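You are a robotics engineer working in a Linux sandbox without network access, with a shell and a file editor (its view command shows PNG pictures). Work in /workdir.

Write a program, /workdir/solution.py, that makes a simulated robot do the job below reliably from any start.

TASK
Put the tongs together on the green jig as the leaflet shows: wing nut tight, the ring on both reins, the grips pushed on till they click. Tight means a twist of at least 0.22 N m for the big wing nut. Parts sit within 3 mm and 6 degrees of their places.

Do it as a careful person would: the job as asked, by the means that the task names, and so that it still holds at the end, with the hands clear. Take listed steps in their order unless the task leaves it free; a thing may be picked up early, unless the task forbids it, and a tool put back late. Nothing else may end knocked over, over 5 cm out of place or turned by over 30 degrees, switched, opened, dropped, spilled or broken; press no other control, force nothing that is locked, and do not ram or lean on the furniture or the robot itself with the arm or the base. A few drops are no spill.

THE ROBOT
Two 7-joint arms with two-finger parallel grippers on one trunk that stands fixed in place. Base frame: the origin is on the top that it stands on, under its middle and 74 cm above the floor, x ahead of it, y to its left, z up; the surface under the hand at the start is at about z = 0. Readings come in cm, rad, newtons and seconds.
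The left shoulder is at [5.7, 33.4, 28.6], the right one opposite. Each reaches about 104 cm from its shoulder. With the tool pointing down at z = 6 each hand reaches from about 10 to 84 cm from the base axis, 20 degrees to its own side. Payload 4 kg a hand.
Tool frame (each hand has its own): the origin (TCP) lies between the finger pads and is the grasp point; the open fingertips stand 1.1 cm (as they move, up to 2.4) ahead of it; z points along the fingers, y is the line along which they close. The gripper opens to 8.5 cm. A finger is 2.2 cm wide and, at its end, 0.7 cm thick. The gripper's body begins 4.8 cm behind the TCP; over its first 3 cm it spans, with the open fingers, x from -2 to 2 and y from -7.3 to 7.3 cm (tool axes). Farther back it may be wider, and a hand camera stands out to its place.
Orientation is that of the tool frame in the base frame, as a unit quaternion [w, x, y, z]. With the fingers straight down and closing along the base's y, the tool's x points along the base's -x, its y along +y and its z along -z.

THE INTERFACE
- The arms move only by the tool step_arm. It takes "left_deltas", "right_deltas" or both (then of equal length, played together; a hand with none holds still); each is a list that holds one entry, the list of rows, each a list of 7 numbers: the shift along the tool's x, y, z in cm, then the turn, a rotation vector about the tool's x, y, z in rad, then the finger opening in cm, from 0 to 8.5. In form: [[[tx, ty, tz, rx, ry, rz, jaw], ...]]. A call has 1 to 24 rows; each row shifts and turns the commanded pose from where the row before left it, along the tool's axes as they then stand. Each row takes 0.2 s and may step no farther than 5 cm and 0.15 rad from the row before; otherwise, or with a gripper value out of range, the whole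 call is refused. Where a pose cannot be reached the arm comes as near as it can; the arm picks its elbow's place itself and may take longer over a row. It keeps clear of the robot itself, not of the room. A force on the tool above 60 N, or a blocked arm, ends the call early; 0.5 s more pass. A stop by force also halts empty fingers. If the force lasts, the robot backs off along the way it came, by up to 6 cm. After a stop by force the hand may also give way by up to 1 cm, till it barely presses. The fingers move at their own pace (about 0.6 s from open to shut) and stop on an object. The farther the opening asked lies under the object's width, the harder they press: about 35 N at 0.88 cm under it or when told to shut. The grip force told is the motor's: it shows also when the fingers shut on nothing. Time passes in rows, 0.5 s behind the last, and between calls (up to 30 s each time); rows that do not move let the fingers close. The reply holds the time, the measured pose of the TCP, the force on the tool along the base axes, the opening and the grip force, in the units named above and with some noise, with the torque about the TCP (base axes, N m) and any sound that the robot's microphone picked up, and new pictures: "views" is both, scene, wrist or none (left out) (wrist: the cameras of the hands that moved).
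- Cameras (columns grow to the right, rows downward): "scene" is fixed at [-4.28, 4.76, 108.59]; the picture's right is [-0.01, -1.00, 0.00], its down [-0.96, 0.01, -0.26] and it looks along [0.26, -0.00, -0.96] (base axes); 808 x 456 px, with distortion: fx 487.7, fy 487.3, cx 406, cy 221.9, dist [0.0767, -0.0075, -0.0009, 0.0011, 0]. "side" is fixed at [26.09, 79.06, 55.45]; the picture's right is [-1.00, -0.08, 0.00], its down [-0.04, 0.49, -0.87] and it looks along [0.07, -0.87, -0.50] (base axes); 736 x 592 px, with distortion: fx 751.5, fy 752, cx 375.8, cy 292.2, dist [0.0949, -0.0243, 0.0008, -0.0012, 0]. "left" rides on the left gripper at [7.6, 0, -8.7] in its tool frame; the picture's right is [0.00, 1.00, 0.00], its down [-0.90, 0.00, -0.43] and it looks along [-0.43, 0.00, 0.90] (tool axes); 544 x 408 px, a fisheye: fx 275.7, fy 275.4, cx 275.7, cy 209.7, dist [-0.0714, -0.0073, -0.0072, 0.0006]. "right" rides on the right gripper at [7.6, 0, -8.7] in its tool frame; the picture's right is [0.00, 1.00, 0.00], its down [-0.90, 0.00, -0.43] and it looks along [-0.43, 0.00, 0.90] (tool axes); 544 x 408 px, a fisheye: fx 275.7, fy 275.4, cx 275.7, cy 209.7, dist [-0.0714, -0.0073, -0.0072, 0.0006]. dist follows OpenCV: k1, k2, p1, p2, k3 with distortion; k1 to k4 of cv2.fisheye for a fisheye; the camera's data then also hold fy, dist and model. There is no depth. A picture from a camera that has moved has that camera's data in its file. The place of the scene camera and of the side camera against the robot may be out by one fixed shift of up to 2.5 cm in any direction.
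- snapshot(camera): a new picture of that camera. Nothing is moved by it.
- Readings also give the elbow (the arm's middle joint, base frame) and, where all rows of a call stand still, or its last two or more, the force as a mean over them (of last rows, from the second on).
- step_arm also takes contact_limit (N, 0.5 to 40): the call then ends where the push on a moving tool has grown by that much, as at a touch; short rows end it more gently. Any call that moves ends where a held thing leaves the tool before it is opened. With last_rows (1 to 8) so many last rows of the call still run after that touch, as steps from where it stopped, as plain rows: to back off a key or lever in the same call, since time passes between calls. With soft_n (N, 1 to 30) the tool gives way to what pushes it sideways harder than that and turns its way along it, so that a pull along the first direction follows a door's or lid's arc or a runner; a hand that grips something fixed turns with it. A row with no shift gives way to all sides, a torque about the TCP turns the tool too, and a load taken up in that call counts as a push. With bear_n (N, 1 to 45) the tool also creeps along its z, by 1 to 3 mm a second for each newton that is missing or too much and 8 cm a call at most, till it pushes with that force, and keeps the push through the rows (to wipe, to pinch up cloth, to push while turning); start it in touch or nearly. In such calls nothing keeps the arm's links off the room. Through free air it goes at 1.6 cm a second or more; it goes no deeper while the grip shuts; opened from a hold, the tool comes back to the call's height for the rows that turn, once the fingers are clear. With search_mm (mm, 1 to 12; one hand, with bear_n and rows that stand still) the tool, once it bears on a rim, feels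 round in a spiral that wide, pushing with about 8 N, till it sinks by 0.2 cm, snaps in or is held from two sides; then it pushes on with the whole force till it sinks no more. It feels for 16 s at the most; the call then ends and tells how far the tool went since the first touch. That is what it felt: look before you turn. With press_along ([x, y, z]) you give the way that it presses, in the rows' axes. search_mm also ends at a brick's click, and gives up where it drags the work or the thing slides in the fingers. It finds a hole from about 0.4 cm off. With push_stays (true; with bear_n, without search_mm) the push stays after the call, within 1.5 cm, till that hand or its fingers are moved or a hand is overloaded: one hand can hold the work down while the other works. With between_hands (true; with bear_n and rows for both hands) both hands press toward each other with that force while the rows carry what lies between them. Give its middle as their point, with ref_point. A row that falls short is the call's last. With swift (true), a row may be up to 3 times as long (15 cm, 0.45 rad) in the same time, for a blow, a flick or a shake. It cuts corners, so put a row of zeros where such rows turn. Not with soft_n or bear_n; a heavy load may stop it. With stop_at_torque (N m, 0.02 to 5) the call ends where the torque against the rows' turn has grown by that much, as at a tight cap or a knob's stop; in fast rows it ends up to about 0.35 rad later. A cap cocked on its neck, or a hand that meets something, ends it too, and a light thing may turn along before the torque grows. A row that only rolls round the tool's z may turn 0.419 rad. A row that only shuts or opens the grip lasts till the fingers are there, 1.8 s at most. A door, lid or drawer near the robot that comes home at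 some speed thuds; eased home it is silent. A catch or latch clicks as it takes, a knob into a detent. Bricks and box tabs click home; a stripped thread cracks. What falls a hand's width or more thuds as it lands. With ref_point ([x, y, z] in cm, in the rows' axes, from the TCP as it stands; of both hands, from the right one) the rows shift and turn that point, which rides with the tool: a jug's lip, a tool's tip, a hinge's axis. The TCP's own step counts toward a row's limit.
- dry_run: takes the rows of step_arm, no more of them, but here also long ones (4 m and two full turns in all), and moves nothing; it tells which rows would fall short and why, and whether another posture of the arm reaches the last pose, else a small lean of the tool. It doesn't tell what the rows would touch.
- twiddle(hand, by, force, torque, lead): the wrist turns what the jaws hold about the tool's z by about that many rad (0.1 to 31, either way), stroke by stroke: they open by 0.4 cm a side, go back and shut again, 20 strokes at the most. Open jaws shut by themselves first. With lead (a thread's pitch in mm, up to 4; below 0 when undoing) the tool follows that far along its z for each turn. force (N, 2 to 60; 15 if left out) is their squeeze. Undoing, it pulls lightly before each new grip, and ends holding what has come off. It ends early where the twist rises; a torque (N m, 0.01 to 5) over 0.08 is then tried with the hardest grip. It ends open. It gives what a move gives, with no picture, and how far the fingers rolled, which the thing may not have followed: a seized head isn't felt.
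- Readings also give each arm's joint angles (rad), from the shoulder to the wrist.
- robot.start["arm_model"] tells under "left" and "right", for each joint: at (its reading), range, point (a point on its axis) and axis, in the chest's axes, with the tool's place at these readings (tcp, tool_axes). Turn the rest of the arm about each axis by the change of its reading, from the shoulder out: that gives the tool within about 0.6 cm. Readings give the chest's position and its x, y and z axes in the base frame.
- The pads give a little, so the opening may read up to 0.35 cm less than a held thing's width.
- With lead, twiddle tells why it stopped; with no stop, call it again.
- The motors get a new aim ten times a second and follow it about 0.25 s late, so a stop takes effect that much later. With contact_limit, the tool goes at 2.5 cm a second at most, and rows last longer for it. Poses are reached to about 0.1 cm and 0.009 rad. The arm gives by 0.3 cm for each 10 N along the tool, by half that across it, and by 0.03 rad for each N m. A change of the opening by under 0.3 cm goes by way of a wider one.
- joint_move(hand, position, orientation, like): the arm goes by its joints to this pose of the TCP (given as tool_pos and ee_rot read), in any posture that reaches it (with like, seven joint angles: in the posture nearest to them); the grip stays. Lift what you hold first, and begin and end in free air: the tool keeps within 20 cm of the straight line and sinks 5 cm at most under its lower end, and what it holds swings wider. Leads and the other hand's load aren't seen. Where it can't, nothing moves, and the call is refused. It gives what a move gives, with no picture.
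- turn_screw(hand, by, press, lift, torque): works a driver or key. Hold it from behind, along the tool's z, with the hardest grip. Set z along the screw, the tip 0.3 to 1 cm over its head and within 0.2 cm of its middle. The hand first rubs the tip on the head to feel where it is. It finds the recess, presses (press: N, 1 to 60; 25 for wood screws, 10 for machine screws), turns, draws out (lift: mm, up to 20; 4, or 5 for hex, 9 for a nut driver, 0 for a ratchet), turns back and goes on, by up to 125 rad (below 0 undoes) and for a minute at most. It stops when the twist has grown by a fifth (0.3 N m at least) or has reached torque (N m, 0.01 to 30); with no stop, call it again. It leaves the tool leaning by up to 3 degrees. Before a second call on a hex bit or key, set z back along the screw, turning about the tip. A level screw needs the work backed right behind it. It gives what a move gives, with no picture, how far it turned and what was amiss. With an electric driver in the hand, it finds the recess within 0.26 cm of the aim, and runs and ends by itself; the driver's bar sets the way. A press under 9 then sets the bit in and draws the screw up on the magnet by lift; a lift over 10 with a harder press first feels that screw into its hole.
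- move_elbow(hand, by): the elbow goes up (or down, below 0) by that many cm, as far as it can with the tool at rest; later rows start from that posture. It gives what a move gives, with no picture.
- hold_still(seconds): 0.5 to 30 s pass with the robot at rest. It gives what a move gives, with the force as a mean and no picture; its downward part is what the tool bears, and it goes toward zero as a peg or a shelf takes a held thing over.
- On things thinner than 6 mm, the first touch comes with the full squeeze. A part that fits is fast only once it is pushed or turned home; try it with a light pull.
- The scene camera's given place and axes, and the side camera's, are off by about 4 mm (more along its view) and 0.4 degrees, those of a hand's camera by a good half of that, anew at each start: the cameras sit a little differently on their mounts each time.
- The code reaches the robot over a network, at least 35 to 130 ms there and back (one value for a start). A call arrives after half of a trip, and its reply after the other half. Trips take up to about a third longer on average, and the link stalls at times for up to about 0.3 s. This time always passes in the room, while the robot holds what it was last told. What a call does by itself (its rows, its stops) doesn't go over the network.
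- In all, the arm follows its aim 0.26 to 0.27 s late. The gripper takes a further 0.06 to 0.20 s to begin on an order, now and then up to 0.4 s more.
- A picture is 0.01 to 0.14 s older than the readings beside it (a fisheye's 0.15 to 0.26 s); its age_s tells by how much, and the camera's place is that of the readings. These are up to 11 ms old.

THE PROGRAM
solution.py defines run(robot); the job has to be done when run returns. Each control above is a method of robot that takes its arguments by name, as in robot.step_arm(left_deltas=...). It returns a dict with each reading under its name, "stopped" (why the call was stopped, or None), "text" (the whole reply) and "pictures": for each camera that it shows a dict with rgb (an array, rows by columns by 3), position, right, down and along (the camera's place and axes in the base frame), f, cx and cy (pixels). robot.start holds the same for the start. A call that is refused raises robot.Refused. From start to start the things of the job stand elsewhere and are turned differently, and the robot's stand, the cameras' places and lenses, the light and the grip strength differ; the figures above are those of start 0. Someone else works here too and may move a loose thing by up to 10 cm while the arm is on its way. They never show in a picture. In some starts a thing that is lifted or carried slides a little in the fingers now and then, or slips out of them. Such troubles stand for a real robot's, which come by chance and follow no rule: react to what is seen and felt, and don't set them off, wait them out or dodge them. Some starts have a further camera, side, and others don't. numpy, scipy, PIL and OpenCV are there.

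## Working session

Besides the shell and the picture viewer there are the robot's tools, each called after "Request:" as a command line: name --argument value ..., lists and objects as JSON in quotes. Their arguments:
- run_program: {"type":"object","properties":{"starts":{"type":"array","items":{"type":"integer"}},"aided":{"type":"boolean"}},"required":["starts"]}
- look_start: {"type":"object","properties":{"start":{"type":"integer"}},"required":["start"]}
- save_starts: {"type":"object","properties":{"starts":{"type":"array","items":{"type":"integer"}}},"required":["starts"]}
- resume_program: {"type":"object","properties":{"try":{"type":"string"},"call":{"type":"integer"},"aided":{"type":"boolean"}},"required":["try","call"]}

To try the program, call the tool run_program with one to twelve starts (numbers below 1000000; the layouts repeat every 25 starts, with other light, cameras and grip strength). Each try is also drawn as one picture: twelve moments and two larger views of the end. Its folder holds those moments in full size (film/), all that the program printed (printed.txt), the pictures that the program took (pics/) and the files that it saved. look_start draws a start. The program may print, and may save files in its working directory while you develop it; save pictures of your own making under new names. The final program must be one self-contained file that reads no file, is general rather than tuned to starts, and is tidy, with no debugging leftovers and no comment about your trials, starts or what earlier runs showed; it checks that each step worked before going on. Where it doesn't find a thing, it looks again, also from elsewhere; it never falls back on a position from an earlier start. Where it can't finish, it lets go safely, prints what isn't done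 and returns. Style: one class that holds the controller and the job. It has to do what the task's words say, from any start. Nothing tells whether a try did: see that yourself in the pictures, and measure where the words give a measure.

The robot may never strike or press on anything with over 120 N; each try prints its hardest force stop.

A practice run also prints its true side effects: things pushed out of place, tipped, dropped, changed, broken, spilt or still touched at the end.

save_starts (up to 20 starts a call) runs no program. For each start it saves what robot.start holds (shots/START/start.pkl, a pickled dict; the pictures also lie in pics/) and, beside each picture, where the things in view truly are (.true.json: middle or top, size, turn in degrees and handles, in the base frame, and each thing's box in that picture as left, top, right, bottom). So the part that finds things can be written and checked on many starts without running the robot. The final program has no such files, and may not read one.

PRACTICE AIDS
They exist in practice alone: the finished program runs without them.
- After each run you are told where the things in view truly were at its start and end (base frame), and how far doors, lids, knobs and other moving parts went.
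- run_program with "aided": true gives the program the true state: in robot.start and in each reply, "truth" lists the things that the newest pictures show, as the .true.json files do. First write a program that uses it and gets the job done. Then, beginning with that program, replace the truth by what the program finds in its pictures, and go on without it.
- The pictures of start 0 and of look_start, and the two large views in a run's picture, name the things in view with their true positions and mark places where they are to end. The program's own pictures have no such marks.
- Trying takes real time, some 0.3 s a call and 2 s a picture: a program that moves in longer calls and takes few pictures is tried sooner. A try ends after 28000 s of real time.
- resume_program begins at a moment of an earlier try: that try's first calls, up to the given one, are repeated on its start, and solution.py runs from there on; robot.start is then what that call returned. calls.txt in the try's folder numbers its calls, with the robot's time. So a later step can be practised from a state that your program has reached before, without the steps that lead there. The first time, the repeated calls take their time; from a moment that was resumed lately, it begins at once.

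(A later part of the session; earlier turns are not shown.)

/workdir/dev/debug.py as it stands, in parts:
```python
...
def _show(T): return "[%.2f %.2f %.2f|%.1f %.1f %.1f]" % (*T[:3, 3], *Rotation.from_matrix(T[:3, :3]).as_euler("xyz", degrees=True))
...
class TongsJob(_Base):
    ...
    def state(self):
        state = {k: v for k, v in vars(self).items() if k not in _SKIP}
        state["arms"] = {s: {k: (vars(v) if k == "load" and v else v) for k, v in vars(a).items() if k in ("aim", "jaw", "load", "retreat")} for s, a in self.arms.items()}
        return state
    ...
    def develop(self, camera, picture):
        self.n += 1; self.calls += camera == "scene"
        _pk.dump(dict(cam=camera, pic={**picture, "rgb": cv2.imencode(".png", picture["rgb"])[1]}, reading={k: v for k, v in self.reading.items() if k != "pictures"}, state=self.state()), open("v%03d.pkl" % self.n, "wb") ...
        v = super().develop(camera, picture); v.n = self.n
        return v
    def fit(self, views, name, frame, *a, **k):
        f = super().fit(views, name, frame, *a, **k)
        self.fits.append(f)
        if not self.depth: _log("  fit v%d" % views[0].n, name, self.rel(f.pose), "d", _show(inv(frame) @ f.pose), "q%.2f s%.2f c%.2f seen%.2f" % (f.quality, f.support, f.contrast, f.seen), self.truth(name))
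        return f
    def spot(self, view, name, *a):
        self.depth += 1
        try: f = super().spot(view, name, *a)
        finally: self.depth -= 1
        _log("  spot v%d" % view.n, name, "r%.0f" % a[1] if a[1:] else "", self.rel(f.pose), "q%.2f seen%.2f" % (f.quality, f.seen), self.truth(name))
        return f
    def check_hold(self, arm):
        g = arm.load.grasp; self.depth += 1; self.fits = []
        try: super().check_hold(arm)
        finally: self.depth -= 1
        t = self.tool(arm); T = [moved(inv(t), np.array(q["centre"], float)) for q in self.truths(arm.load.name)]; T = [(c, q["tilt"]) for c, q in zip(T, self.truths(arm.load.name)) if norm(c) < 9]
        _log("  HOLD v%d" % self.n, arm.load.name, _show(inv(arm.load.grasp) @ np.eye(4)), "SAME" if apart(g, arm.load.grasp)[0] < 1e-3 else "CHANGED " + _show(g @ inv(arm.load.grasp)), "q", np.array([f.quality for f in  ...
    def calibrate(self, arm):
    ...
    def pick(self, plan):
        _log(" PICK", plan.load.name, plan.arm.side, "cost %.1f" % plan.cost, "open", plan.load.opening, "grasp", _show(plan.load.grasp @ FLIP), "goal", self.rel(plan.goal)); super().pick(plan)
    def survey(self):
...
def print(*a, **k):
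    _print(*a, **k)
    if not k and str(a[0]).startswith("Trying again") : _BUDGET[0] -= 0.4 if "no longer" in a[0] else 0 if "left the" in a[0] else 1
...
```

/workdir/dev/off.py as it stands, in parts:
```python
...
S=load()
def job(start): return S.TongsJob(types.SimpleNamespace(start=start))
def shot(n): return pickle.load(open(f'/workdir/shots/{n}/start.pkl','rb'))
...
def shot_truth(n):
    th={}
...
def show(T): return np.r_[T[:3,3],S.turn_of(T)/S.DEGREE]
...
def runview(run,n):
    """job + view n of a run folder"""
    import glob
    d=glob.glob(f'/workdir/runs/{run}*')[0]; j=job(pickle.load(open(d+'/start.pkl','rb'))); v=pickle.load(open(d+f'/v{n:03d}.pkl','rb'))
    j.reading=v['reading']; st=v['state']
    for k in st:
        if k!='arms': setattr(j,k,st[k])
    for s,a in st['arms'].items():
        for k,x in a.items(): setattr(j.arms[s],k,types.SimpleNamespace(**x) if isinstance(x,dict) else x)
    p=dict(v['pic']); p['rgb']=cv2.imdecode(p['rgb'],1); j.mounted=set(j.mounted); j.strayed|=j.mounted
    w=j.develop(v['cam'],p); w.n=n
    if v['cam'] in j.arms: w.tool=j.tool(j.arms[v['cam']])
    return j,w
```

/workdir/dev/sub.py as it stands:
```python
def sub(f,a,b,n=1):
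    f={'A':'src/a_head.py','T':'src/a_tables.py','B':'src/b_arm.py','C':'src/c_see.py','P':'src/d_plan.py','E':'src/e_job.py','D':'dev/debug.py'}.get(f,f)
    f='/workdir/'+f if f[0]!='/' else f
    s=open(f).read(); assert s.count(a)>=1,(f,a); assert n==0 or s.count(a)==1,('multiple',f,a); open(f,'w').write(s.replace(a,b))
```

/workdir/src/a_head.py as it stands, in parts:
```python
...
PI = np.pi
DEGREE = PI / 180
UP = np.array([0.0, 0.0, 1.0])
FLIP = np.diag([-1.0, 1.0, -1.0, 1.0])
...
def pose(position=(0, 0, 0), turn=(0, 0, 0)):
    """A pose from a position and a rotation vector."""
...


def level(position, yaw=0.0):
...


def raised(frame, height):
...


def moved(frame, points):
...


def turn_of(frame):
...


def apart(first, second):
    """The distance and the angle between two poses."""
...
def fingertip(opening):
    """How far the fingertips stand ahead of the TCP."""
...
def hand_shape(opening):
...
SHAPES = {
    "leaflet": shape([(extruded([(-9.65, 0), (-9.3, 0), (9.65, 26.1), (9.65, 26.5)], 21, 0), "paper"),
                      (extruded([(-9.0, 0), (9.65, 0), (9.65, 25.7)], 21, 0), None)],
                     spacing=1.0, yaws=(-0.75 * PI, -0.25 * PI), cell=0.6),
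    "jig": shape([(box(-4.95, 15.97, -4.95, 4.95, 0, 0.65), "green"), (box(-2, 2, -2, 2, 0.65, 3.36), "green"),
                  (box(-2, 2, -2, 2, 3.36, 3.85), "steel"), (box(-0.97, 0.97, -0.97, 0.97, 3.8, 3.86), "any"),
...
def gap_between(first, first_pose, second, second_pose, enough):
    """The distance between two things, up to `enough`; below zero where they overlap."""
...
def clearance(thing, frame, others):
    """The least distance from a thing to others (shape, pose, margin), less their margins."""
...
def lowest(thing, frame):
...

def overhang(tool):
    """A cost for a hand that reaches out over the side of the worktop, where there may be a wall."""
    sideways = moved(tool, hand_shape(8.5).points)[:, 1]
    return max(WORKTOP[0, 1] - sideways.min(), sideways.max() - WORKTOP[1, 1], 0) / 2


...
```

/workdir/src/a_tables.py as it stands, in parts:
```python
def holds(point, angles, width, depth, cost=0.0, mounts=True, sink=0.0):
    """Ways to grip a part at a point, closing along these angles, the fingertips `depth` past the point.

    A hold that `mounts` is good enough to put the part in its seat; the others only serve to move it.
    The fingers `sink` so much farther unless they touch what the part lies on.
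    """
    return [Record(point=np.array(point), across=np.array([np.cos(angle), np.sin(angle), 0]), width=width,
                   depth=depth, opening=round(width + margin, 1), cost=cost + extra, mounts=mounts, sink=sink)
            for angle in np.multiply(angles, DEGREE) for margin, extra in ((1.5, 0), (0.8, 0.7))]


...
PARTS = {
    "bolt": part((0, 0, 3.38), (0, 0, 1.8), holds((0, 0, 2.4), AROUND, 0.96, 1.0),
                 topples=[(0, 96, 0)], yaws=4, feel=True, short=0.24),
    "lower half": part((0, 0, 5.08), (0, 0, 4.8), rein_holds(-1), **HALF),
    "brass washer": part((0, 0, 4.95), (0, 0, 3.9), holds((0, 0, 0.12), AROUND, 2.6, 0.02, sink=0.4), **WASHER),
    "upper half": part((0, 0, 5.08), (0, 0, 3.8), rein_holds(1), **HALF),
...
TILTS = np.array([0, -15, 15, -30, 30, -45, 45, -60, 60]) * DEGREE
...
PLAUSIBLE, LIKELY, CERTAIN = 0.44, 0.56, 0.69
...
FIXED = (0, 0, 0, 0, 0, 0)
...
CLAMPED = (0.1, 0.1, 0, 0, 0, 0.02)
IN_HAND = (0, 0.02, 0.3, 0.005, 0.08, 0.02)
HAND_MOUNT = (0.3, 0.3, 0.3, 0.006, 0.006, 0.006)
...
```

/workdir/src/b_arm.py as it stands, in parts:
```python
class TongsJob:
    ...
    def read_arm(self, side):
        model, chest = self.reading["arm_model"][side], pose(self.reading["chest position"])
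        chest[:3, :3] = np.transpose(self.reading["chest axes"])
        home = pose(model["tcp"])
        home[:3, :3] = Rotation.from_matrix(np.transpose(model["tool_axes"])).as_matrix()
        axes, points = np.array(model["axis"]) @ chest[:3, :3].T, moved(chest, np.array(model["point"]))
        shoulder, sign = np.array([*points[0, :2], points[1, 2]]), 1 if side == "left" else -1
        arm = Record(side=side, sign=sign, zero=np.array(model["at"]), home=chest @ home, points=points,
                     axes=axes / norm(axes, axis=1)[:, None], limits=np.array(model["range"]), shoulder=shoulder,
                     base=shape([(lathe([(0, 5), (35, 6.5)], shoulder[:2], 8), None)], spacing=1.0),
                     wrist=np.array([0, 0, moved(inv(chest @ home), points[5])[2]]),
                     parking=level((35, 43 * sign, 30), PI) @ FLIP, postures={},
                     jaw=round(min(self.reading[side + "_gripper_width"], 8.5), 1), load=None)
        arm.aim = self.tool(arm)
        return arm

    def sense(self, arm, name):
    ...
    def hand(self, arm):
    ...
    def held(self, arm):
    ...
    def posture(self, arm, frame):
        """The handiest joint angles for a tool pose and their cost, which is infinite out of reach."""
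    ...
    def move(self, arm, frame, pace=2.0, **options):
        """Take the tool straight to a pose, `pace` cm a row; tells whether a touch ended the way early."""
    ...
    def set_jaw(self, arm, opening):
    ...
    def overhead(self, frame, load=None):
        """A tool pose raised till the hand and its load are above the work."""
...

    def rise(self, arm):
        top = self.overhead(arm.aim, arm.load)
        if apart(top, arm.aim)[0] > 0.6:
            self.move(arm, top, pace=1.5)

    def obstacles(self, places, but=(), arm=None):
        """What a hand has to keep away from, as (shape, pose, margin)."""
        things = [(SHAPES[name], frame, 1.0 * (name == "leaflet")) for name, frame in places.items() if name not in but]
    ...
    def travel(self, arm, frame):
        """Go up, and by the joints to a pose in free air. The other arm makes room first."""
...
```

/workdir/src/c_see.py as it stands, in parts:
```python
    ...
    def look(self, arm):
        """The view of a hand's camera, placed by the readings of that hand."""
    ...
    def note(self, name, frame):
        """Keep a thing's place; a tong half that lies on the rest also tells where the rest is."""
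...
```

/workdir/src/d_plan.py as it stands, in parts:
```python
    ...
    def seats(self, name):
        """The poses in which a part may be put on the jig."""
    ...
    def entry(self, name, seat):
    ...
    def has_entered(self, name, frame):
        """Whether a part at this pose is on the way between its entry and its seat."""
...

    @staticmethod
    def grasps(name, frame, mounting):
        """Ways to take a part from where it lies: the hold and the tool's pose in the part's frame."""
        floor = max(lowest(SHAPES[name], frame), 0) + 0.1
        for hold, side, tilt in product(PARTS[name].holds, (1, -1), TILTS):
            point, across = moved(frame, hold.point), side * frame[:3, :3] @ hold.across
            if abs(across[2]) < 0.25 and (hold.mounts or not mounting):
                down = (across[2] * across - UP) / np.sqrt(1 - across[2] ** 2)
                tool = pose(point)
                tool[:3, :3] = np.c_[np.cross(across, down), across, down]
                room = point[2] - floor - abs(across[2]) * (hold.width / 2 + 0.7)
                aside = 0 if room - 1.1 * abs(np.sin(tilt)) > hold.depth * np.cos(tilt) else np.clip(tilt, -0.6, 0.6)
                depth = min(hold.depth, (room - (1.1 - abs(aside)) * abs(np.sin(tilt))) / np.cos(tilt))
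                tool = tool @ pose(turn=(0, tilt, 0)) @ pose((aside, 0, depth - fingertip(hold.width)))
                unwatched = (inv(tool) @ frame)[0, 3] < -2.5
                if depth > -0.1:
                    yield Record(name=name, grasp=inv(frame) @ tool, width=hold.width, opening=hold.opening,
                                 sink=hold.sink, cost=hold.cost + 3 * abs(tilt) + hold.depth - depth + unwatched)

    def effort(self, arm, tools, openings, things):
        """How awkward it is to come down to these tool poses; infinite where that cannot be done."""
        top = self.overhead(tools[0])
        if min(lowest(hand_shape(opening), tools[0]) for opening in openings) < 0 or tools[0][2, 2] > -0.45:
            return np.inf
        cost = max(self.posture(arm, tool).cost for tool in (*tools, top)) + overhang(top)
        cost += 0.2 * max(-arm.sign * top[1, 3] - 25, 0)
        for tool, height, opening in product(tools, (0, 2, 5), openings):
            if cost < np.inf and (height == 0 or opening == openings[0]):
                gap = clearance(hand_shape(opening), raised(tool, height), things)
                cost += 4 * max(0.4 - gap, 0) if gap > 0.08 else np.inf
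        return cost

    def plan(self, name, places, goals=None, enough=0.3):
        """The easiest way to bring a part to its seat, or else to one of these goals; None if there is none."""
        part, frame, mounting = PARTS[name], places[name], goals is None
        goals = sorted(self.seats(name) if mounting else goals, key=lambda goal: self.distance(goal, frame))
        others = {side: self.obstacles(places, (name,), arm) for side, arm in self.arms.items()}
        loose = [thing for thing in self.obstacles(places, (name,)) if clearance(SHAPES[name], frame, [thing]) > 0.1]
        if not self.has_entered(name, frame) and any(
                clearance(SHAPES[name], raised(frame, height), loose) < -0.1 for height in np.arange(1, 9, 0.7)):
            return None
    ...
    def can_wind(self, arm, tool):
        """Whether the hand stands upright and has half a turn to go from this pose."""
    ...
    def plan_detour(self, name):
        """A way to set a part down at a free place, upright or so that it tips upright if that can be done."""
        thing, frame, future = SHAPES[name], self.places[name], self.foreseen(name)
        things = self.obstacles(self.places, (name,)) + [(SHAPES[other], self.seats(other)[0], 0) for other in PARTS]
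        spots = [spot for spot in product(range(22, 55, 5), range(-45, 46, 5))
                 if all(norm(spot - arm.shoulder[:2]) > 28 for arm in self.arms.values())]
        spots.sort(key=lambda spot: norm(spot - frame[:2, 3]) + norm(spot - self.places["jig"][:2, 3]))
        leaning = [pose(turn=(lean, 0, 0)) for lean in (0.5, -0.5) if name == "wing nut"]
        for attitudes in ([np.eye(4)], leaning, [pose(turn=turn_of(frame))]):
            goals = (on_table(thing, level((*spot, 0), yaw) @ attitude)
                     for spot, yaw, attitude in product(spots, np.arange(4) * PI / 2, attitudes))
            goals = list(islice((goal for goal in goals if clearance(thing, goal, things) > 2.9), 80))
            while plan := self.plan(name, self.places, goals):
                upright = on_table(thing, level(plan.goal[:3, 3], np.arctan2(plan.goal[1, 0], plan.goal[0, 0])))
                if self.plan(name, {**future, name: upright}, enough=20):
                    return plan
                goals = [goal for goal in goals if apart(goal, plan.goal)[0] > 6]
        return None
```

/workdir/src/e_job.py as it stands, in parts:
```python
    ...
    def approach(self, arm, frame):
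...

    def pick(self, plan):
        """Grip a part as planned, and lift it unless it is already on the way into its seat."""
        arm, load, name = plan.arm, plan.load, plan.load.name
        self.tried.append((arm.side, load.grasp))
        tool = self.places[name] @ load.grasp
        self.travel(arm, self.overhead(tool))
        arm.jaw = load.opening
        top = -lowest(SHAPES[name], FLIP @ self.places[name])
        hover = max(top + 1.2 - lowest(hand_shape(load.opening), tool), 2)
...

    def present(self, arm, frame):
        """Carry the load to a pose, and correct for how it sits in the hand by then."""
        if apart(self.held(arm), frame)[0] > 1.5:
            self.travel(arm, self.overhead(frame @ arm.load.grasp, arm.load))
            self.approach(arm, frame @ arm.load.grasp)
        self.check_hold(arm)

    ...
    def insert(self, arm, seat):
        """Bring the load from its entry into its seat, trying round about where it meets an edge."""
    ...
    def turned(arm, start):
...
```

```bash
cd /workdir; cat > dev/layouts.py <<'E'
import sys; sys.path.insert(0,'/workdir/dev')
from off import *
L={}
for n in range(15):
    s=shot(n); j=job(s); j.mountings['scene']=np.eye(4); v=j.develop('scene',s['pictures']['scene']); T=shot_truth(n); E=[]
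    for name in ("leaflet","jig","lower half","upper half","peg board","first grip"):
        f=j.spot(v,name); j.note(name,f.pose)
        if name in("peg board","lower half","upper half") and name in T: E.append(T[name][:3,3]-f.pose[:3,3])
    T['jig']=S.pose(np.median(E,0)*[1,1,0])@j.places['jig']
    for name in S.PARTS:
        if name not in T: print(n,'missing',name)
    L[n]=T; print(n,show(T['jig']))
pickle.dump(L,open('/workdir/dev/layouts.pkl','wb'))
E
python3 dev/layouts.py; grep JIG runs/037*/log.txt
```

```text
0 [ 39.43   3.91   0.    -0.    -0.   -90.13]
1 [ 39.59  -1.07   0.    -0.    -0.   -90.1 ]
2 [ 34.47   4.     0.    -0.    -0.   -90.01]
3 missing lower half
3 missing upper half
3 [ 34.54   9.15   0.    -0.    -0.   -90.27]
4 [ 34.46  -1.01   0.    -0.    -0.   -90.02]
5 [ 39.55  13.91   0.    -0.    -0.   -90.2 ]
6 [ 34.37   3.93   0.     0.     0.   -89.77]
7 [ 34.33  -0.94   0.     0.     0.   -89.95]
8 missing lower half
8 missing upper half
8 [ 34.55   4.11   0.    -0.    -0.   -90.18]
9 missing lower half
9 missing upper half
9 [ 34.62   4.34   0.     0.     0.   -89.85]
10 [ 39.42   8.91   0.    -0.    -0.   -90.1 ]
11 [ 39.44  13.81   0.    -0.    -0.   -90.1 ]
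12 [ 39.66   3.78   0.    -0.    -0.   -90.43]
13 [ 34.3   -1.05   0.    -0.    -0.   -90.04]
14 [ 39.46  -1.     0.    -0.    -0.   -90.08]
runs/037_start12/log.txt:JIG [39.49 3.99 0.00|0.0 0.0 -90.1]
runs/037_start7/log.txt:JIG [34.52 -0.99 0.00|0.0 0.0 -90.3]
```

```bash
cd /workdir; sed -i "s/        if name not in T: print(n,'missing',name)/        if name not in T: T[name]=S.pose(np.median(E,0)*[1,1,0])@j.places[name]; T['rest']=S.pose(np.median(E,0)*[1,1,0])@j.places['rest']/" dev/layouts.py; python3 dev/layouts.py >/dev/null
PYTHONPATH=dev python3 - <<'E'
from sub import sub
sub('T','''    return [Record(point=np.array(point), across=np.array([np.cos(angle), np.sin(angle), 0]), width=width,
                   depth=depth, opening=round(width + margin, 1), cost=cost + extra, mounts=mounts, sink=sink)
            for angle in np.multiply(angles, DEGREE) for margin, extra in ((1.5, 0), (0.8, 0.7))]
''','''    return [Record(point=np.array(point), across=np.array([np.cos(angle), np.sin(angle), 0]), width=width, depth=depth,
                   opening=round(width + margin, 1), cost=cost + extra, mounts=mounts, sink=sink, rough=False)
            for angle in np.multiply(angles, DEGREE) for margin, extra in ((1.5, 0), (0.8, 0.7))]


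def rough_holds(thing, frame):
    """Ways to close the fingers round a lying part from any side, where it may turn as they shut."""
    headings = [level((0, 0, 0), angle) for angle in np.arange(0, PI, 15 * DEGREE)]
    clouds = [moved(inv(heading) @ frame, thing.points) for heading in headings]
    narrowest = min(np.ptp(cloud[:, 0]) for cloud in clouds)
    return [Record(point=moved(inv(frame) @ heading, (cloud.min(0) + cloud.max(0)) / 2),
                   across=heading[:3, 0] @ frame[:3, :3], width=round(narrowest, 1), depth=np.ptp(cloud[:, 2]) / 2,
                   opening=round(np.ptp(cloud[:, 0]) + 0.8, 1), cost=3.0, mounts=False, sink=0.0, rough=True)
            for heading, cloud in zip(headings, clouds) if np.ptp(cloud[:, 0]) < 7.6]
''')
sub('B','''jaw=round(min(self.reading[side + "_gripper_width"], 8.5), 1), load=None)''','''jaw=round(min(self.reading[side + "_gripper_width"], 8.5), 1), load=None, way_out=None)''')
sub('B','''    def rise(self, arm):
        top''','''    def rise(self, arm):
        """Go up into free air, first backing out if the hand has slid in under something."""
        if arm.way_out is not None:
            way_out, arm.way_out = arm.way_out, None
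            self.move(arm, raised(arm.aim, 0.2), contact_limit=10)
            self.move(arm, raised(way_out, 0.2), pace=0.4, contact_limit=10)
        top''')
s=open('/workdir/src/d_plan.py').read()
a=s.index('    @staticmethod\n    def grasps'); b=s.index('    @staticmethod\n    def distance')
new='''    @staticmethod
    def grasps(name, frame, ways, reaches):
        """Ways to take a part from where it lies, by these holds and sliding in sideways by these reaches.

        Each has the tool's pose in the part's frame and the shift from there to where the hand comes down.
        """
        floor = max(lowest(SHAPES[name], frame), 0) + 0.1
        for hold, side, tilt, reach in product(ways, (1, -1), TILTS, reaches):
            point, across = moved(frame, hold.point), side * frame[:3, :3] @ hold.across
            if abs(across[2]) < 0.25 and reach * tilt >= 0:
                down = (across[2] * across - UP) / np.sqrt(1 - across[2] ** 2)
                tool = pose(point)
                tool[:3, :3] = np.c_[np.cross(across, down), across, down]
                room = point[2] - floor - abs(across[2]) * (hold.width / 2 + 0.7)
                aside = 0 if room - 1.1 * abs(np.sin(tilt)) > hold.depth * np.cos(tilt) else np.clip(tilt, -0.6, 0.6)
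                depth = min(hold.depth, (room - (1.1 - abs(aside)) * abs(np.sin(tilt))) / np.cos(tilt))
                out = pose(-reach * tool[:3, 0])
                tool = tool @ pose(turn=(0, tilt, 0)) @ pose((aside, 0, depth - fingertip(hold.width)))
                unwatched = (inv(tool) @ frame)[0, 3] < -2.5
                if depth > -0.1:
                    yield Record(name=name, grasp=inv(frame) @ tool, out=out, width=hold.width, opening=hold.opening,
                                 sink=hold.sink, rough=hold.rough,
                                 cost=hold.cost + 3 * abs(tilt) + hold.depth - depth + unwatched + abs(reach) / 3)

    def effort(self, arm, tools, openings, things, out=np.eye(4)):
        """How awkward it is to come down to these tool poses, and then slide in from `out`; maybe infinite."""
        if min(lowest(hand_shape(opening), tools[0]) for opening in openings) < 0 or tools[0][2, 2] > -0.45:
            return np.inf
        top, cost = self.overhead(out @ tools[0]), 0
        stations = [(opening, tool) for opening, tool in product(openings, tools)]
        stations += [(openings[0], step @ tool) for step, tool in product(way_up(out, 5, 2.5), tools)]
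        for opening, tool in stations:
            gap = clearance(hand_shape(opening), tool, things)
            if gap < 0.08:
                return np.inf
            cost += 4 * max(0.4 - gap, 0)
        cost += overhang(top) + 0.2 * max(-arm.sign * top[1, 3] - 25, 0)
        for tool in (*tools, top):
            cost += self.posture(arm, tool).cost / (len(tools) + 1) if cost < np.inf else 0
        return cost

    def plan(self, name, places, goals=None, cramped=False, enough=0.3):
        """The easiest way to bring a part to its seat, or else to one of these goals; None if there is none.

        From a `cramped` place the part may be gripped anyhow and drawn out sideways.
        """
        thing, part, frame, mounting = SHAPES[name], PARTS[name], places[name], goals is None
        goals = sorted(self.seats(name) if mounting else goals, key=lambda goal: self.distance(goal, frame))
        others = {side: self.obstacles(places, (name,), arm) for side, arm in self.arms.items()}
        ways = [hold for hold in part.holds if hold.mounts or not mounting] + rough_holds(thing, frame) * cramped
        loads = self.grasps(name, frame, ways, (0, 5, -5, 9, -9) if cramped else (0,))
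        near = [other for other in self.obstacles(places, (name,))
                if gap_between(thing, frame, *other[:2], 12) < 12 and not self.has_entered(name, frame)]
        best, efforts = Record(cost=np.inf), {}

        @lru_cache(None)
        def comes_free(shift):
            start = raised(frame, 0.25)
            return all(min(gap_between(thing, step @ start, other, place, 0) for step in way_up(pose(shift), 8, 0.5))
                       > gap_between(thing, start, other, place, 0) - 0.08 for other, place, _ in near)

        def delivery(arm, load, goal):
            stops = [raised(goal, part.drop), self.entry(name, goal)] if mounting else [goal]
            tools = [stop @ load.grasp for stop in stops]
            key = (arm.side, load.width, (tools[0].round(2) + 0.0).tobytes())
            if key not in efforts:
                efforts[key] = self.effort(arm, tools, (round(load.width + 0.7, 1), load.width), others[arm.side])
                efforts[key] += 3 * np.arccos(min(-tools[0][2, 2], 1))
                if mounting and name == "wing nut" and efforts[key] < np.inf and not self.can_wind(arm, tools[0]):
                    efforts[key] = np.inf
            return efforts[key]

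        for load, arm in product(sorted(loads, key=lambda load: load.cost), self.arms.values()):
            tool = frame @ load.grasp
            cost = load.cost + 0.2 * apart(arm.aim, tool)[1] + 0.5 * (arm.aim is arm.parking)
            cost += 1.5 * sum(side == arm.side and norm(grasp - load.grasp) < 0.1 for side, grasp in self.tried)
            if (cost + enough < best.cost and comes_free(tuple(load.out[:3, 3].round(1)))
                    and gap_between(hand_shape(load.opening), tool, thing, frame, 1) > 0.15):
                cost += self.effort(arm, [tool], (load.opening, load.width), others[arm.side], load.out)
                for goal in goals:
                    total = cost + self.distance(goal, frame)
                    if total + enough < best.cost and total + delivery(arm, load, goal) < best.cost:
                        best = Record(cost=total + delivery(arm, load, goal), arm=arm, load=load, goal=goal)
        return best if best.cost < np.inf else None

'''
open('/workdir/src/d_plan.py','w').write(s[:a]+new+s[b:])
sub('P','''        for attitudes in ([np.eye(4)], leaning, [pose(turn=turn_of(frame))]):''','''        same = [pose(turn=turn_of(frame))]
        for attitudes, cramped in (([np.eye(4)], False), (leaning, False), (same, True)):''')
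sub('P','while plan := self.plan(name, self.places, goals):','while goals and (plan := self.plan(name, self.places, goals, cramped)):')
sub('A','''def overhang(tool):''','''def way_up(out, height, step):
    """Shifts, a step apart, on the way that goes sideways by the shift `out` and then up."""
    count = int(norm(out[:3, 3]) / step + 0.9)
    return ([pose(out[:3, 3] * (k + 1) / count) for k in range(count)]
            + [raised(out, rise) for rise in np.arange(step, height + 0.01, step)])


def overhang(tool):''')
s=open('/workdir/src/e_job.py').read()
a=s.index('    def pick('); b=s.index('    def present(')
new='''    def reach_for(self, arm, load):
        """Bring the open fingers round a part, after a last look at it."""
        name, tool = load.name, load.out @ self.places[load.name] @ load.grasp
        self.travel(arm, self.overhead(tool))
        arm.jaw = load.opening
        top = -lowest(SHAPES[name], FLIP @ self.places[name])
        hover = max(top + 1.2 - lowest(hand_shape(load.opening), tool), 2)
        self.approach(arm, raised(tool, hover))
        found = self.fit([self.look(arm)], name, self.places[name])
        if found.seen > 0.25:
            if found.quality < PLAUSIBLE - 0.04 or apart(found.pose, self.places[name])[0] > 0.7:
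                raise RuntimeError(f"the {name} is no longer where it was")
            self.places[name] = found.pose
        tool = self.places[name] @ load.grasp
        self.move(arm, raised(load.out @ tool, hover))
        if load.out[:3, 3].any():
            self.approach(arm, load.out @ tool)
            arm.way_out = arm.aim
        if self.move(arm, tool, pace=0.35, contact_limit=5):
            if apart(arm.aim, tool)[0] > 0.3:
                raise RuntimeError(f"the fingers meet something beside the {name}")
        elif load.sink:
            self.move(arm, tool @ pose(load.sink * UP), pace=0.08, contact_limit=2.5)

    def pick(self, plan):
        """Grip a part as planned, and lift it unless it is already on the way into its seat."""
        arm, load, name = plan.arm, plan.load, plan.load.name
        self.tried.append((arm.side, load.grasp))
        self.reach_for(arm, load)
        self.set_jaw(arm, max(load.width - 1.2, 0))
        self.strayed.add(name)
        width = float(self.sense(arm, "gripper_width"))
        if width < load.width - 0.5 if load.rough else abs(width - load.width) > 0.3:
            self.set_jaw(arm, load.opening)
            raise RuntimeError(f"the fingers do not hold the {name} as planned")
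        frame = self.fit([self.look(arm)], name, self.places.pop(name), CLAMPED, slack=0.2).pose
        load.source, load.grasp, arm.load = load.out @ frame, inv(frame) @ self.tool(arm), load
        if not self.has_entered(name, frame):
            if arm.way_out is None:
                self.move(arm, raised(arm.aim, 1.5), pace=0.5)
            self.rise(arm)
            self.check_hold(arm)

    def check_hold(self, arm):
        """Look how the load sits between the fingers, where it may have slid down or, less likely, turned."""
        view, name = self.look(arm), arm.load.name
        tool, frame = self.tool(arm), self.held(arm)
        pads = level(moved(tool, 1.7 * UP), np.arctan2(-tool[0, 1], tool[1, 1]))
        best = self.fit([view], name, frame, FIXED)
        for turn, slide in product((None, 0, -0.15, 0.15), (0, 0.4, 0.8, 1.2, 1.6)):
            start = pads @ pose(-slide * UP, (0, turn or 0, 0)) @ inv(pads) @ frame
            if (best.quality < CERTAIN and not arm.load.rough
                    and gap_between(self.hand(arm), tool, SHAPES[name], start, 1) < 0.12):
                found = self.fit([view], name, start, SLID if turn is None else SWUNG, pads, slack=0.3)
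                distance, angle = apart(pads, found.pose @ inv(frame) @ pads)
                found.quality -= 0.04 + 0.06 * distance + 0.5 * angle
                best = max(best, found, key=quality)
        arm.load.grasp = inv(best.pose) @ tool

'''
open('/workdir/src/e_job.py','w').write(s[:a]+new+s[b:])
sub('T','IN_HAND = (0, 0.02, 0.3, 0.005, 0.08, 0.02)','SLID = (0, 0.02, 0.3, 0, 0, 0)\nSWUNG = (0, 0.02, 0.3, 0.005, 0.08, 0.02)')
sub('D','("aim", "jaw", "load", "retreat")','("aim", "jaw", "load", "way_out")')
sub('D','''"first", _show(inv(self.fits[0].pose) @ self.fits[1].pose), ''','')
sub('D','''"open", plan.load.opening,''','''"open", plan.load.opening, "out", plan.load.out[:2, 3], "rough" * plan.load.rough,''')
sub('dev/off.py',"    p=dict(v['pic'])","    for a in j.arms.values():\n        if a.load and not hasattr(a.load,'rough'): a.load.rough=False\n    p=dict(v['pic'])")
E
cat > dev/holds.py <<'E'
"""re-run check_hold on recorded views; error against truth"""
import sys,re; sys.path.insert(0,'/workdir/dev')
from off import *
from multiprocessing import Pool
cv2.setNumThreads(1)
def one(a):
    run,n=a; j,v=runview(run,n); arm=j.arms[v.name]; name=arm.load.name; j.look=lambda arm:v
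    th=S.SHAPES[name]; mid=(th.low+th.high)/2; key=name.split()[-1] if 'washer' not in name else name
    if name=='bolt': mid=np.array([0,0,2.15])
    g0=arm.load.grasp.copy(); h0=j.held(arm); t=time.time(); j.check_hold(arm); t=time.time()-t; h1=j.held(arm)
    T=min((q for q in j.reading['truth'] if key in q['name']),key=lambda q:np.linalg.norm(S.moved(h1,mid)-q['centre']),default=None)
    if T is None: return ''
    e0,e1=(S.moved(h,mid)-T['centre'] for h in (h0,h1)); tilt=lambda h:np.degrees(np.arccos(min(1,h[2,2])))
    return '%s v%d %-12s before %s %.0f after %s %.0f true tilt %d  %.1fs %s'%(run,n,name,e0,tilt(h0),e1,tilt(h1),T['tilt'],t,'*' if np.abs(h0-h1).max()>1e-6 else '')
if __name__=='__main__':
    A=[(r,int(m)) for r in sys.argv[1:] for m in re.findall(r'HOLD v(\d+)',open(f'/workdir/runs/{r}/log.txt').read())]
    with Pool(2) as p: print('\n'.join(x for x in p.map(one,A) if x))
E
python3 dev/holds.py 036_start1 037_start7 037_start12 | grep -v "upper half.*before \[[^]]*[0-9]\.[0-9]* *\] 0 after.*s $" 
```

```text
036_start1 v18 bolt         before [-0.01  0.08  0.03] 0 after [-0.    0.09 -0.  ] 1 true tilt 0  2.9s *
036_start1 v19 bolt         before [-0.01  0.04 -0.02] 0 after [-0.01  0.04 -0.02] 0 true tilt 0  2.6s 
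036_start1 v23 lower half   before [ 0.08  0.11 -0.02] 0 after [ 0.08  0.11 -0.02] 0 true tilt 90  3.4s 
036_start1 v24 lower half   before [ 0.09  0.09 -0.06] 0 after [ 0.09  0.09 -0.06] 0 true tilt 90  2.8s 
036_start1 v28 brass washer before [-0.02 -0.06 -0.06] 0 after [-0.02 -0.06 -0.06] 0 true tilt 2  0.1s 
036_start1 v40 steel washer before [ 0.1   0.01 -0.03] 0 after [ 0.1   0.01 -0.03] 0 true tilt 2  0.1s 
036_start1 v41 steel washer before [ 0.07  0.05 -0.19] 0 after [ 0.07  0.05 -0.19] 0 true tilt 3  1.2s 
036_start1 v45 wing nut     before [0.04 0.16 0.04] 0 after [0.04 0.16 0.04] 0 true tilt 0  2.2s 
036_start1 v46 wing nut     before [0.09 0.17 0.09] 0 after [ 0.1   0.16 -0.01] 1 true tilt 0  2.2s *
036_start1 v50 ring         before [ 0.07  0.03 -0.01] 0 after [ 0.07  0.03 -0.01] 0 true tilt 0  0.1s 
036_start1 v57 first grip   before [ 0.05 -0.01 -0.05] 0 after [ 0.05 -0.01 -0.05] 0 true tilt 90  2.7s 
036_start1 v58 first grip   before [ 0.04  0.   -0.04] 0 after [ 0.07 -0.15  0.21] 3 true tilt 90  1.9s *
036_start1 v62 second grip  before [ 0.03 -0.07  0.  ] 0 after [ 0.03 -0.07 -0.  ] 0 true tilt 90  1.9s 
036_start1 v63 second grip  before [-0.03 -0.08  0.02] 0 after [-0.09 -0.33  0.46] 4 true tilt 90  3.2s *
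036_start1 v66 bolt         before [0.04 0.02 0.03] 0 after [ 0.04  0.02 -0.04] 2 true tilt 0  3.5s *
036_start1 v67 bolt         before [ 0.05 -0.03 -0.1 ] 0 after [ 0.05 -0.03 -0.1 ] 0 true tilt 2  3.3s 
036_start1 v70 lower half   before [0.07 0.1  0.01] 0 after [0.07 0.1  0.01] 0 true tilt 90  3.3s 
036_start1 v71 lower half   before [ 0.08  0.08 -0.02] 0 after [ 0.08  0.08 -0.02] 0 true tilt 90  4.1s 
036_start1 v76 upper half   before [-0.08 -0.1   0.04] 0 after [-0.12 -0.11 -0.3 ] 2 true tilt 90  4.0s *
036_start1 v80 steel washer before [-0.01  0.06 -0.  ] 0 after [-0.01  0.06 -0.  ] 0 true tilt 2  1.3s 
036_start1 v81 steel washer before [-0.08  0.08 -0.13] 0 after [-0.08  0.08 -0.13] 0 true tilt 6  0.1s 
036_start1 v84 wing nut     before [-0.06 -0.03  0.04] 0 after [-0.06 -0.03  0.04] 0 true tilt 0  1.5s 
036_start1 v85 wing nut     before [-0.1   0.04 -0.03] 0 after [-0.1   0.04 -0.03] 0 true tilt 1  1.7s 
036_start1 v88 first grip   before [ 0.   -0.01 -0.03] 0 after [ 0.   -0.01 -0.03] 0 true tilt 90  2.1s 
036_start1 v89 first grip   before [-0.02  0.04 -0.06] 0 after [-0.01 -0.07  0.21] 1 true tilt 93  2.6s *
036_start1 v95 bolt         before [ 0.03 -0.01  0.  ] 0 after [ 0.03 -0.01 -0.07] 2 true tilt 0  2.7s *
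036_start1 v96 bolt         before [-0.   -0.05 -0.04] 0 after [-0.   -0.05 -0.04] 0 true tilt 2  0.1s 
036_start1 v99 lower half   before [ 0.02  0.01 -0.04] 0 after [ 0.02  0.01 -0.04] 0 true tilt 90  3.2s 
036_start1 v100 lower half   before [ 0.02 -0.14  0.03] 0 after [-0.04 -0.03 -0.29] 2 true tilt 86  2.9s *
036_start1 v105 upper half   before [ 0.04 -0.14  0.01] 0 after [-0.02 -0.16 -0.26] 4 true tilt 90  3.7s *
036_start1 v109 steel washer before [-0.02  0.04 -0.05] 0 after [-0.02  0.04 -0.05] 0 true tilt 2  1.1s 
036_start1 v110 steel washer before [-0.   -0.   -0.08] 0 after [-0.   -0.   -0.08] 0 true tilt 3  1.3s 
036_start1 v113 wing nut     before [-0.09 -0.03 -0.07] 0 after [-0.09 -0.03 -0.07] 0 true tilt 1  0.1s 
036_start1 v114 wing nut     before [-0.05  0.    0.03] 0 after [-0.05  0.    0.03] 0 true tilt 1  1.5s 
036_start1 v117 first grip   before [-0.01 -0.01  0.01] 0 after [ 0.   -0.16  0.28] 2 true tilt 90  1.9s *
036_start1 v123 second grip  before [ 0.02 -0.09  0.04] 0 after [ 0.01 -0.37  0.48] 4 true tilt 90  2.3s *
036_start1 v124 second grip  before [ 0.06 -0.05  0.01] 0 after [ 0.02 -0.22  0.31] 3 true tilt 90  2.2s *
036_start1 v127 bolt         before [-0.01 -0.03 -0.05] 0 after [-0.01 -0.03 -0.12] 2 true tilt 0  3.7s *
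036_start1 v128 bolt         before [-0.02  0.   -0.1 ] 0 after [-0.02  0.01 -0.04] 0 true tilt 2  3.1s *
036_start1 v131 lower half   before [ 0.03  0.07 -0.08] 0 after [ 0.03  0.07 -0.08] 0 true tilt 90  3.0s 
036_start1 v132 lower half   before [ 0.02 -0.13  0.04] 0 after [-0.04 -0.01 -0.28] 2 true tilt 86  2.7s *
036_start1 v138 upper half   before [-0.04 -0.11 -0.05] 0 after [-0.09 -0.11 -0.42] 2 true tilt 90  2.8s *
037_start7 v24 wing nut     before [-0.01 -0.01 -0.04] 0 after [-0.01 -0.01 -0.04] 0 true tilt 1  3.0s 
037_start7 v25 wing nut     before [ 0.03  0.01 -0.11] 0 after [ 0.03  0.01 -0.11] 0 true tilt 1  3.9s 
037_start7 v29 bolt         before [-0.01  0.    1.61] 0 after [-0.17  0.06 -0.31] 0 true tilt 0  4.1s *
037_start7 v30 bolt         before [ 0.02  0.05 -0.1 ] 0 after [ 0.02  0.05 -0.1 ] 0 true tilt 1  0.1s 
037_start7 v35 lower half   before [ 0.13  0.05 -0.04] 0 after [ 0.13  0.05 -0.04] 0 true tilt 90  3.8s 
037_start7 v36 lower half   before [ 0.03  0.02 -0.07] 0 after [ 0.03  0.02 -0.07] 0 true tilt 90  3.6s 
037_start7 v41 brass washer before [-0.1   0.02  0.05] 0 after [-0.1   0.02  0.05] 0 true tilt 1  0.1s 
037_start7 v42 brass washer before [-0.06 -0.09 -0.03] 0 after [-0.06 -0.09 -0.03] 0 true tilt 1  0.1s 
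037_start7 v53 steel washer before [-0.06  0.   -0.04] 0 after [-0.06  0.   -0.04] 0 true tilt 0  0.1s 
037_start7 v54 steel washer before [-0.07  0.05 -0.04] 0 after [-0.07  0.05 -0.04] 0 true tilt 0  1.7s 
037_start7 v60 wing nut     before [-0.02 -0.07 -0.05] 0 after [-0.02 -0.07 -0.05] 0 true tilt 0  0.1s 
037_start7 v61 wing nut     before [-0.05  0.02  0.27] 0 after [-0.05  0.   -0.08] 0 true tilt 0  2.5s *
037_start12 v18 wing nut     before [0.15 0.08 0.02] 0 after [0.15 0.08 0.03] 0 true tilt 0  0.1s 
037_start12 v19 wing nut     before [ 0.19 -0.03  0.2 ] 0 after [ 0.25 -0.03  0.07] 0 true tilt 1  2.6s *
037_start12 v23 bolt         before [ 0.   -0.07 -0.01] 0 after [ 0.   -0.07 -0.01] 0 true tilt 0  3.4s 
037_start12 v24 bolt         before [ 0.01 -0.05 -0.03] 0 after [ 0.01 -0.05 -0.03] 0 true tilt 0  0.1s 
037_start12 v29 lower half   before [ 0.04  0.09 -0.03] 0 after [ 0.04  0.09 -0.03] 0 true tilt 90  4.1s 
037_start12 v30 lower half   before [ 0.11  0.01 -0.04] 0 after [ 0.11  0.01 -0.04] 0 true tilt 90  4.6s 
037_start12 v35 brass washer before [-0.02 -0.05 -0.01] 0 after [-0.02 -0.05 -0.02] 0 true tilt 2  0.1s 
037_start12 v36 brass washer before [-0.04  0.01 -0.03] 0 after [-0.04  0.01 -0.03] 0 true tilt 2  0.1s 
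037_start12 v41 upper half   before [-0.09  0.05 -0.06] 0 after [-0.12  0.03 -0.14] 1 true tilt 90  4.8s *
037_start12 v47 steel washer before [-0.05 -0.01 -0.04] 0 after [-0.05 -0.01 -0.04] 0 true tilt 0  0.1s 
037_start12 v48 steel washer before [-0.05  0.06 -0.05] 0 after [-0.05  0.06 -0.05] 0 true tilt 1  1.5s 
037_start12 v54 wing nut     before [ 0.1  -0.01 -0.  ] 0 after [ 0.1  -0.01 -0.  ] 0 true tilt 0  0.1s 
037_start12 v55 wing nut     before [0.03 0.14 0.34] 0 after [0.02 0.2  0.12] 0 true tilt 0  2.6s *
037_start12 v59 ring         before [-0.01  0.05 -0.07] 0 after [-0.01  0.05 -0.07] 0 true tilt 0  3.2s 
037_start12 v60 ring         before [ 0.04  0.04 -0.04] 0 after [ 0.04  0.04 -0.06] 1 true tilt 0  1.0s *
037_start12 v65 first grip   before [-0.12 -0.   -0.04] 0 after [-0.12 -0.   -0.04] 0 true tilt 90  3.4s 
037_start12 v66 first grip   before [-0.1  -0.04  0.02] 0 after [-0.1  -0.04  0.02] 0 true tilt 90  3.3s 
037_start12 v71 second grip  before [-0.06  0.06 -0.12] 0 after [-0.06  0.06 -0.12] 0 true tilt 90  3.5s 
037_start12 v72 second grip  before [-0.11  0.1  -0.08] 0 after [-0.11  0.02 -0.09] 4 true tilt 94  3.7s *
```

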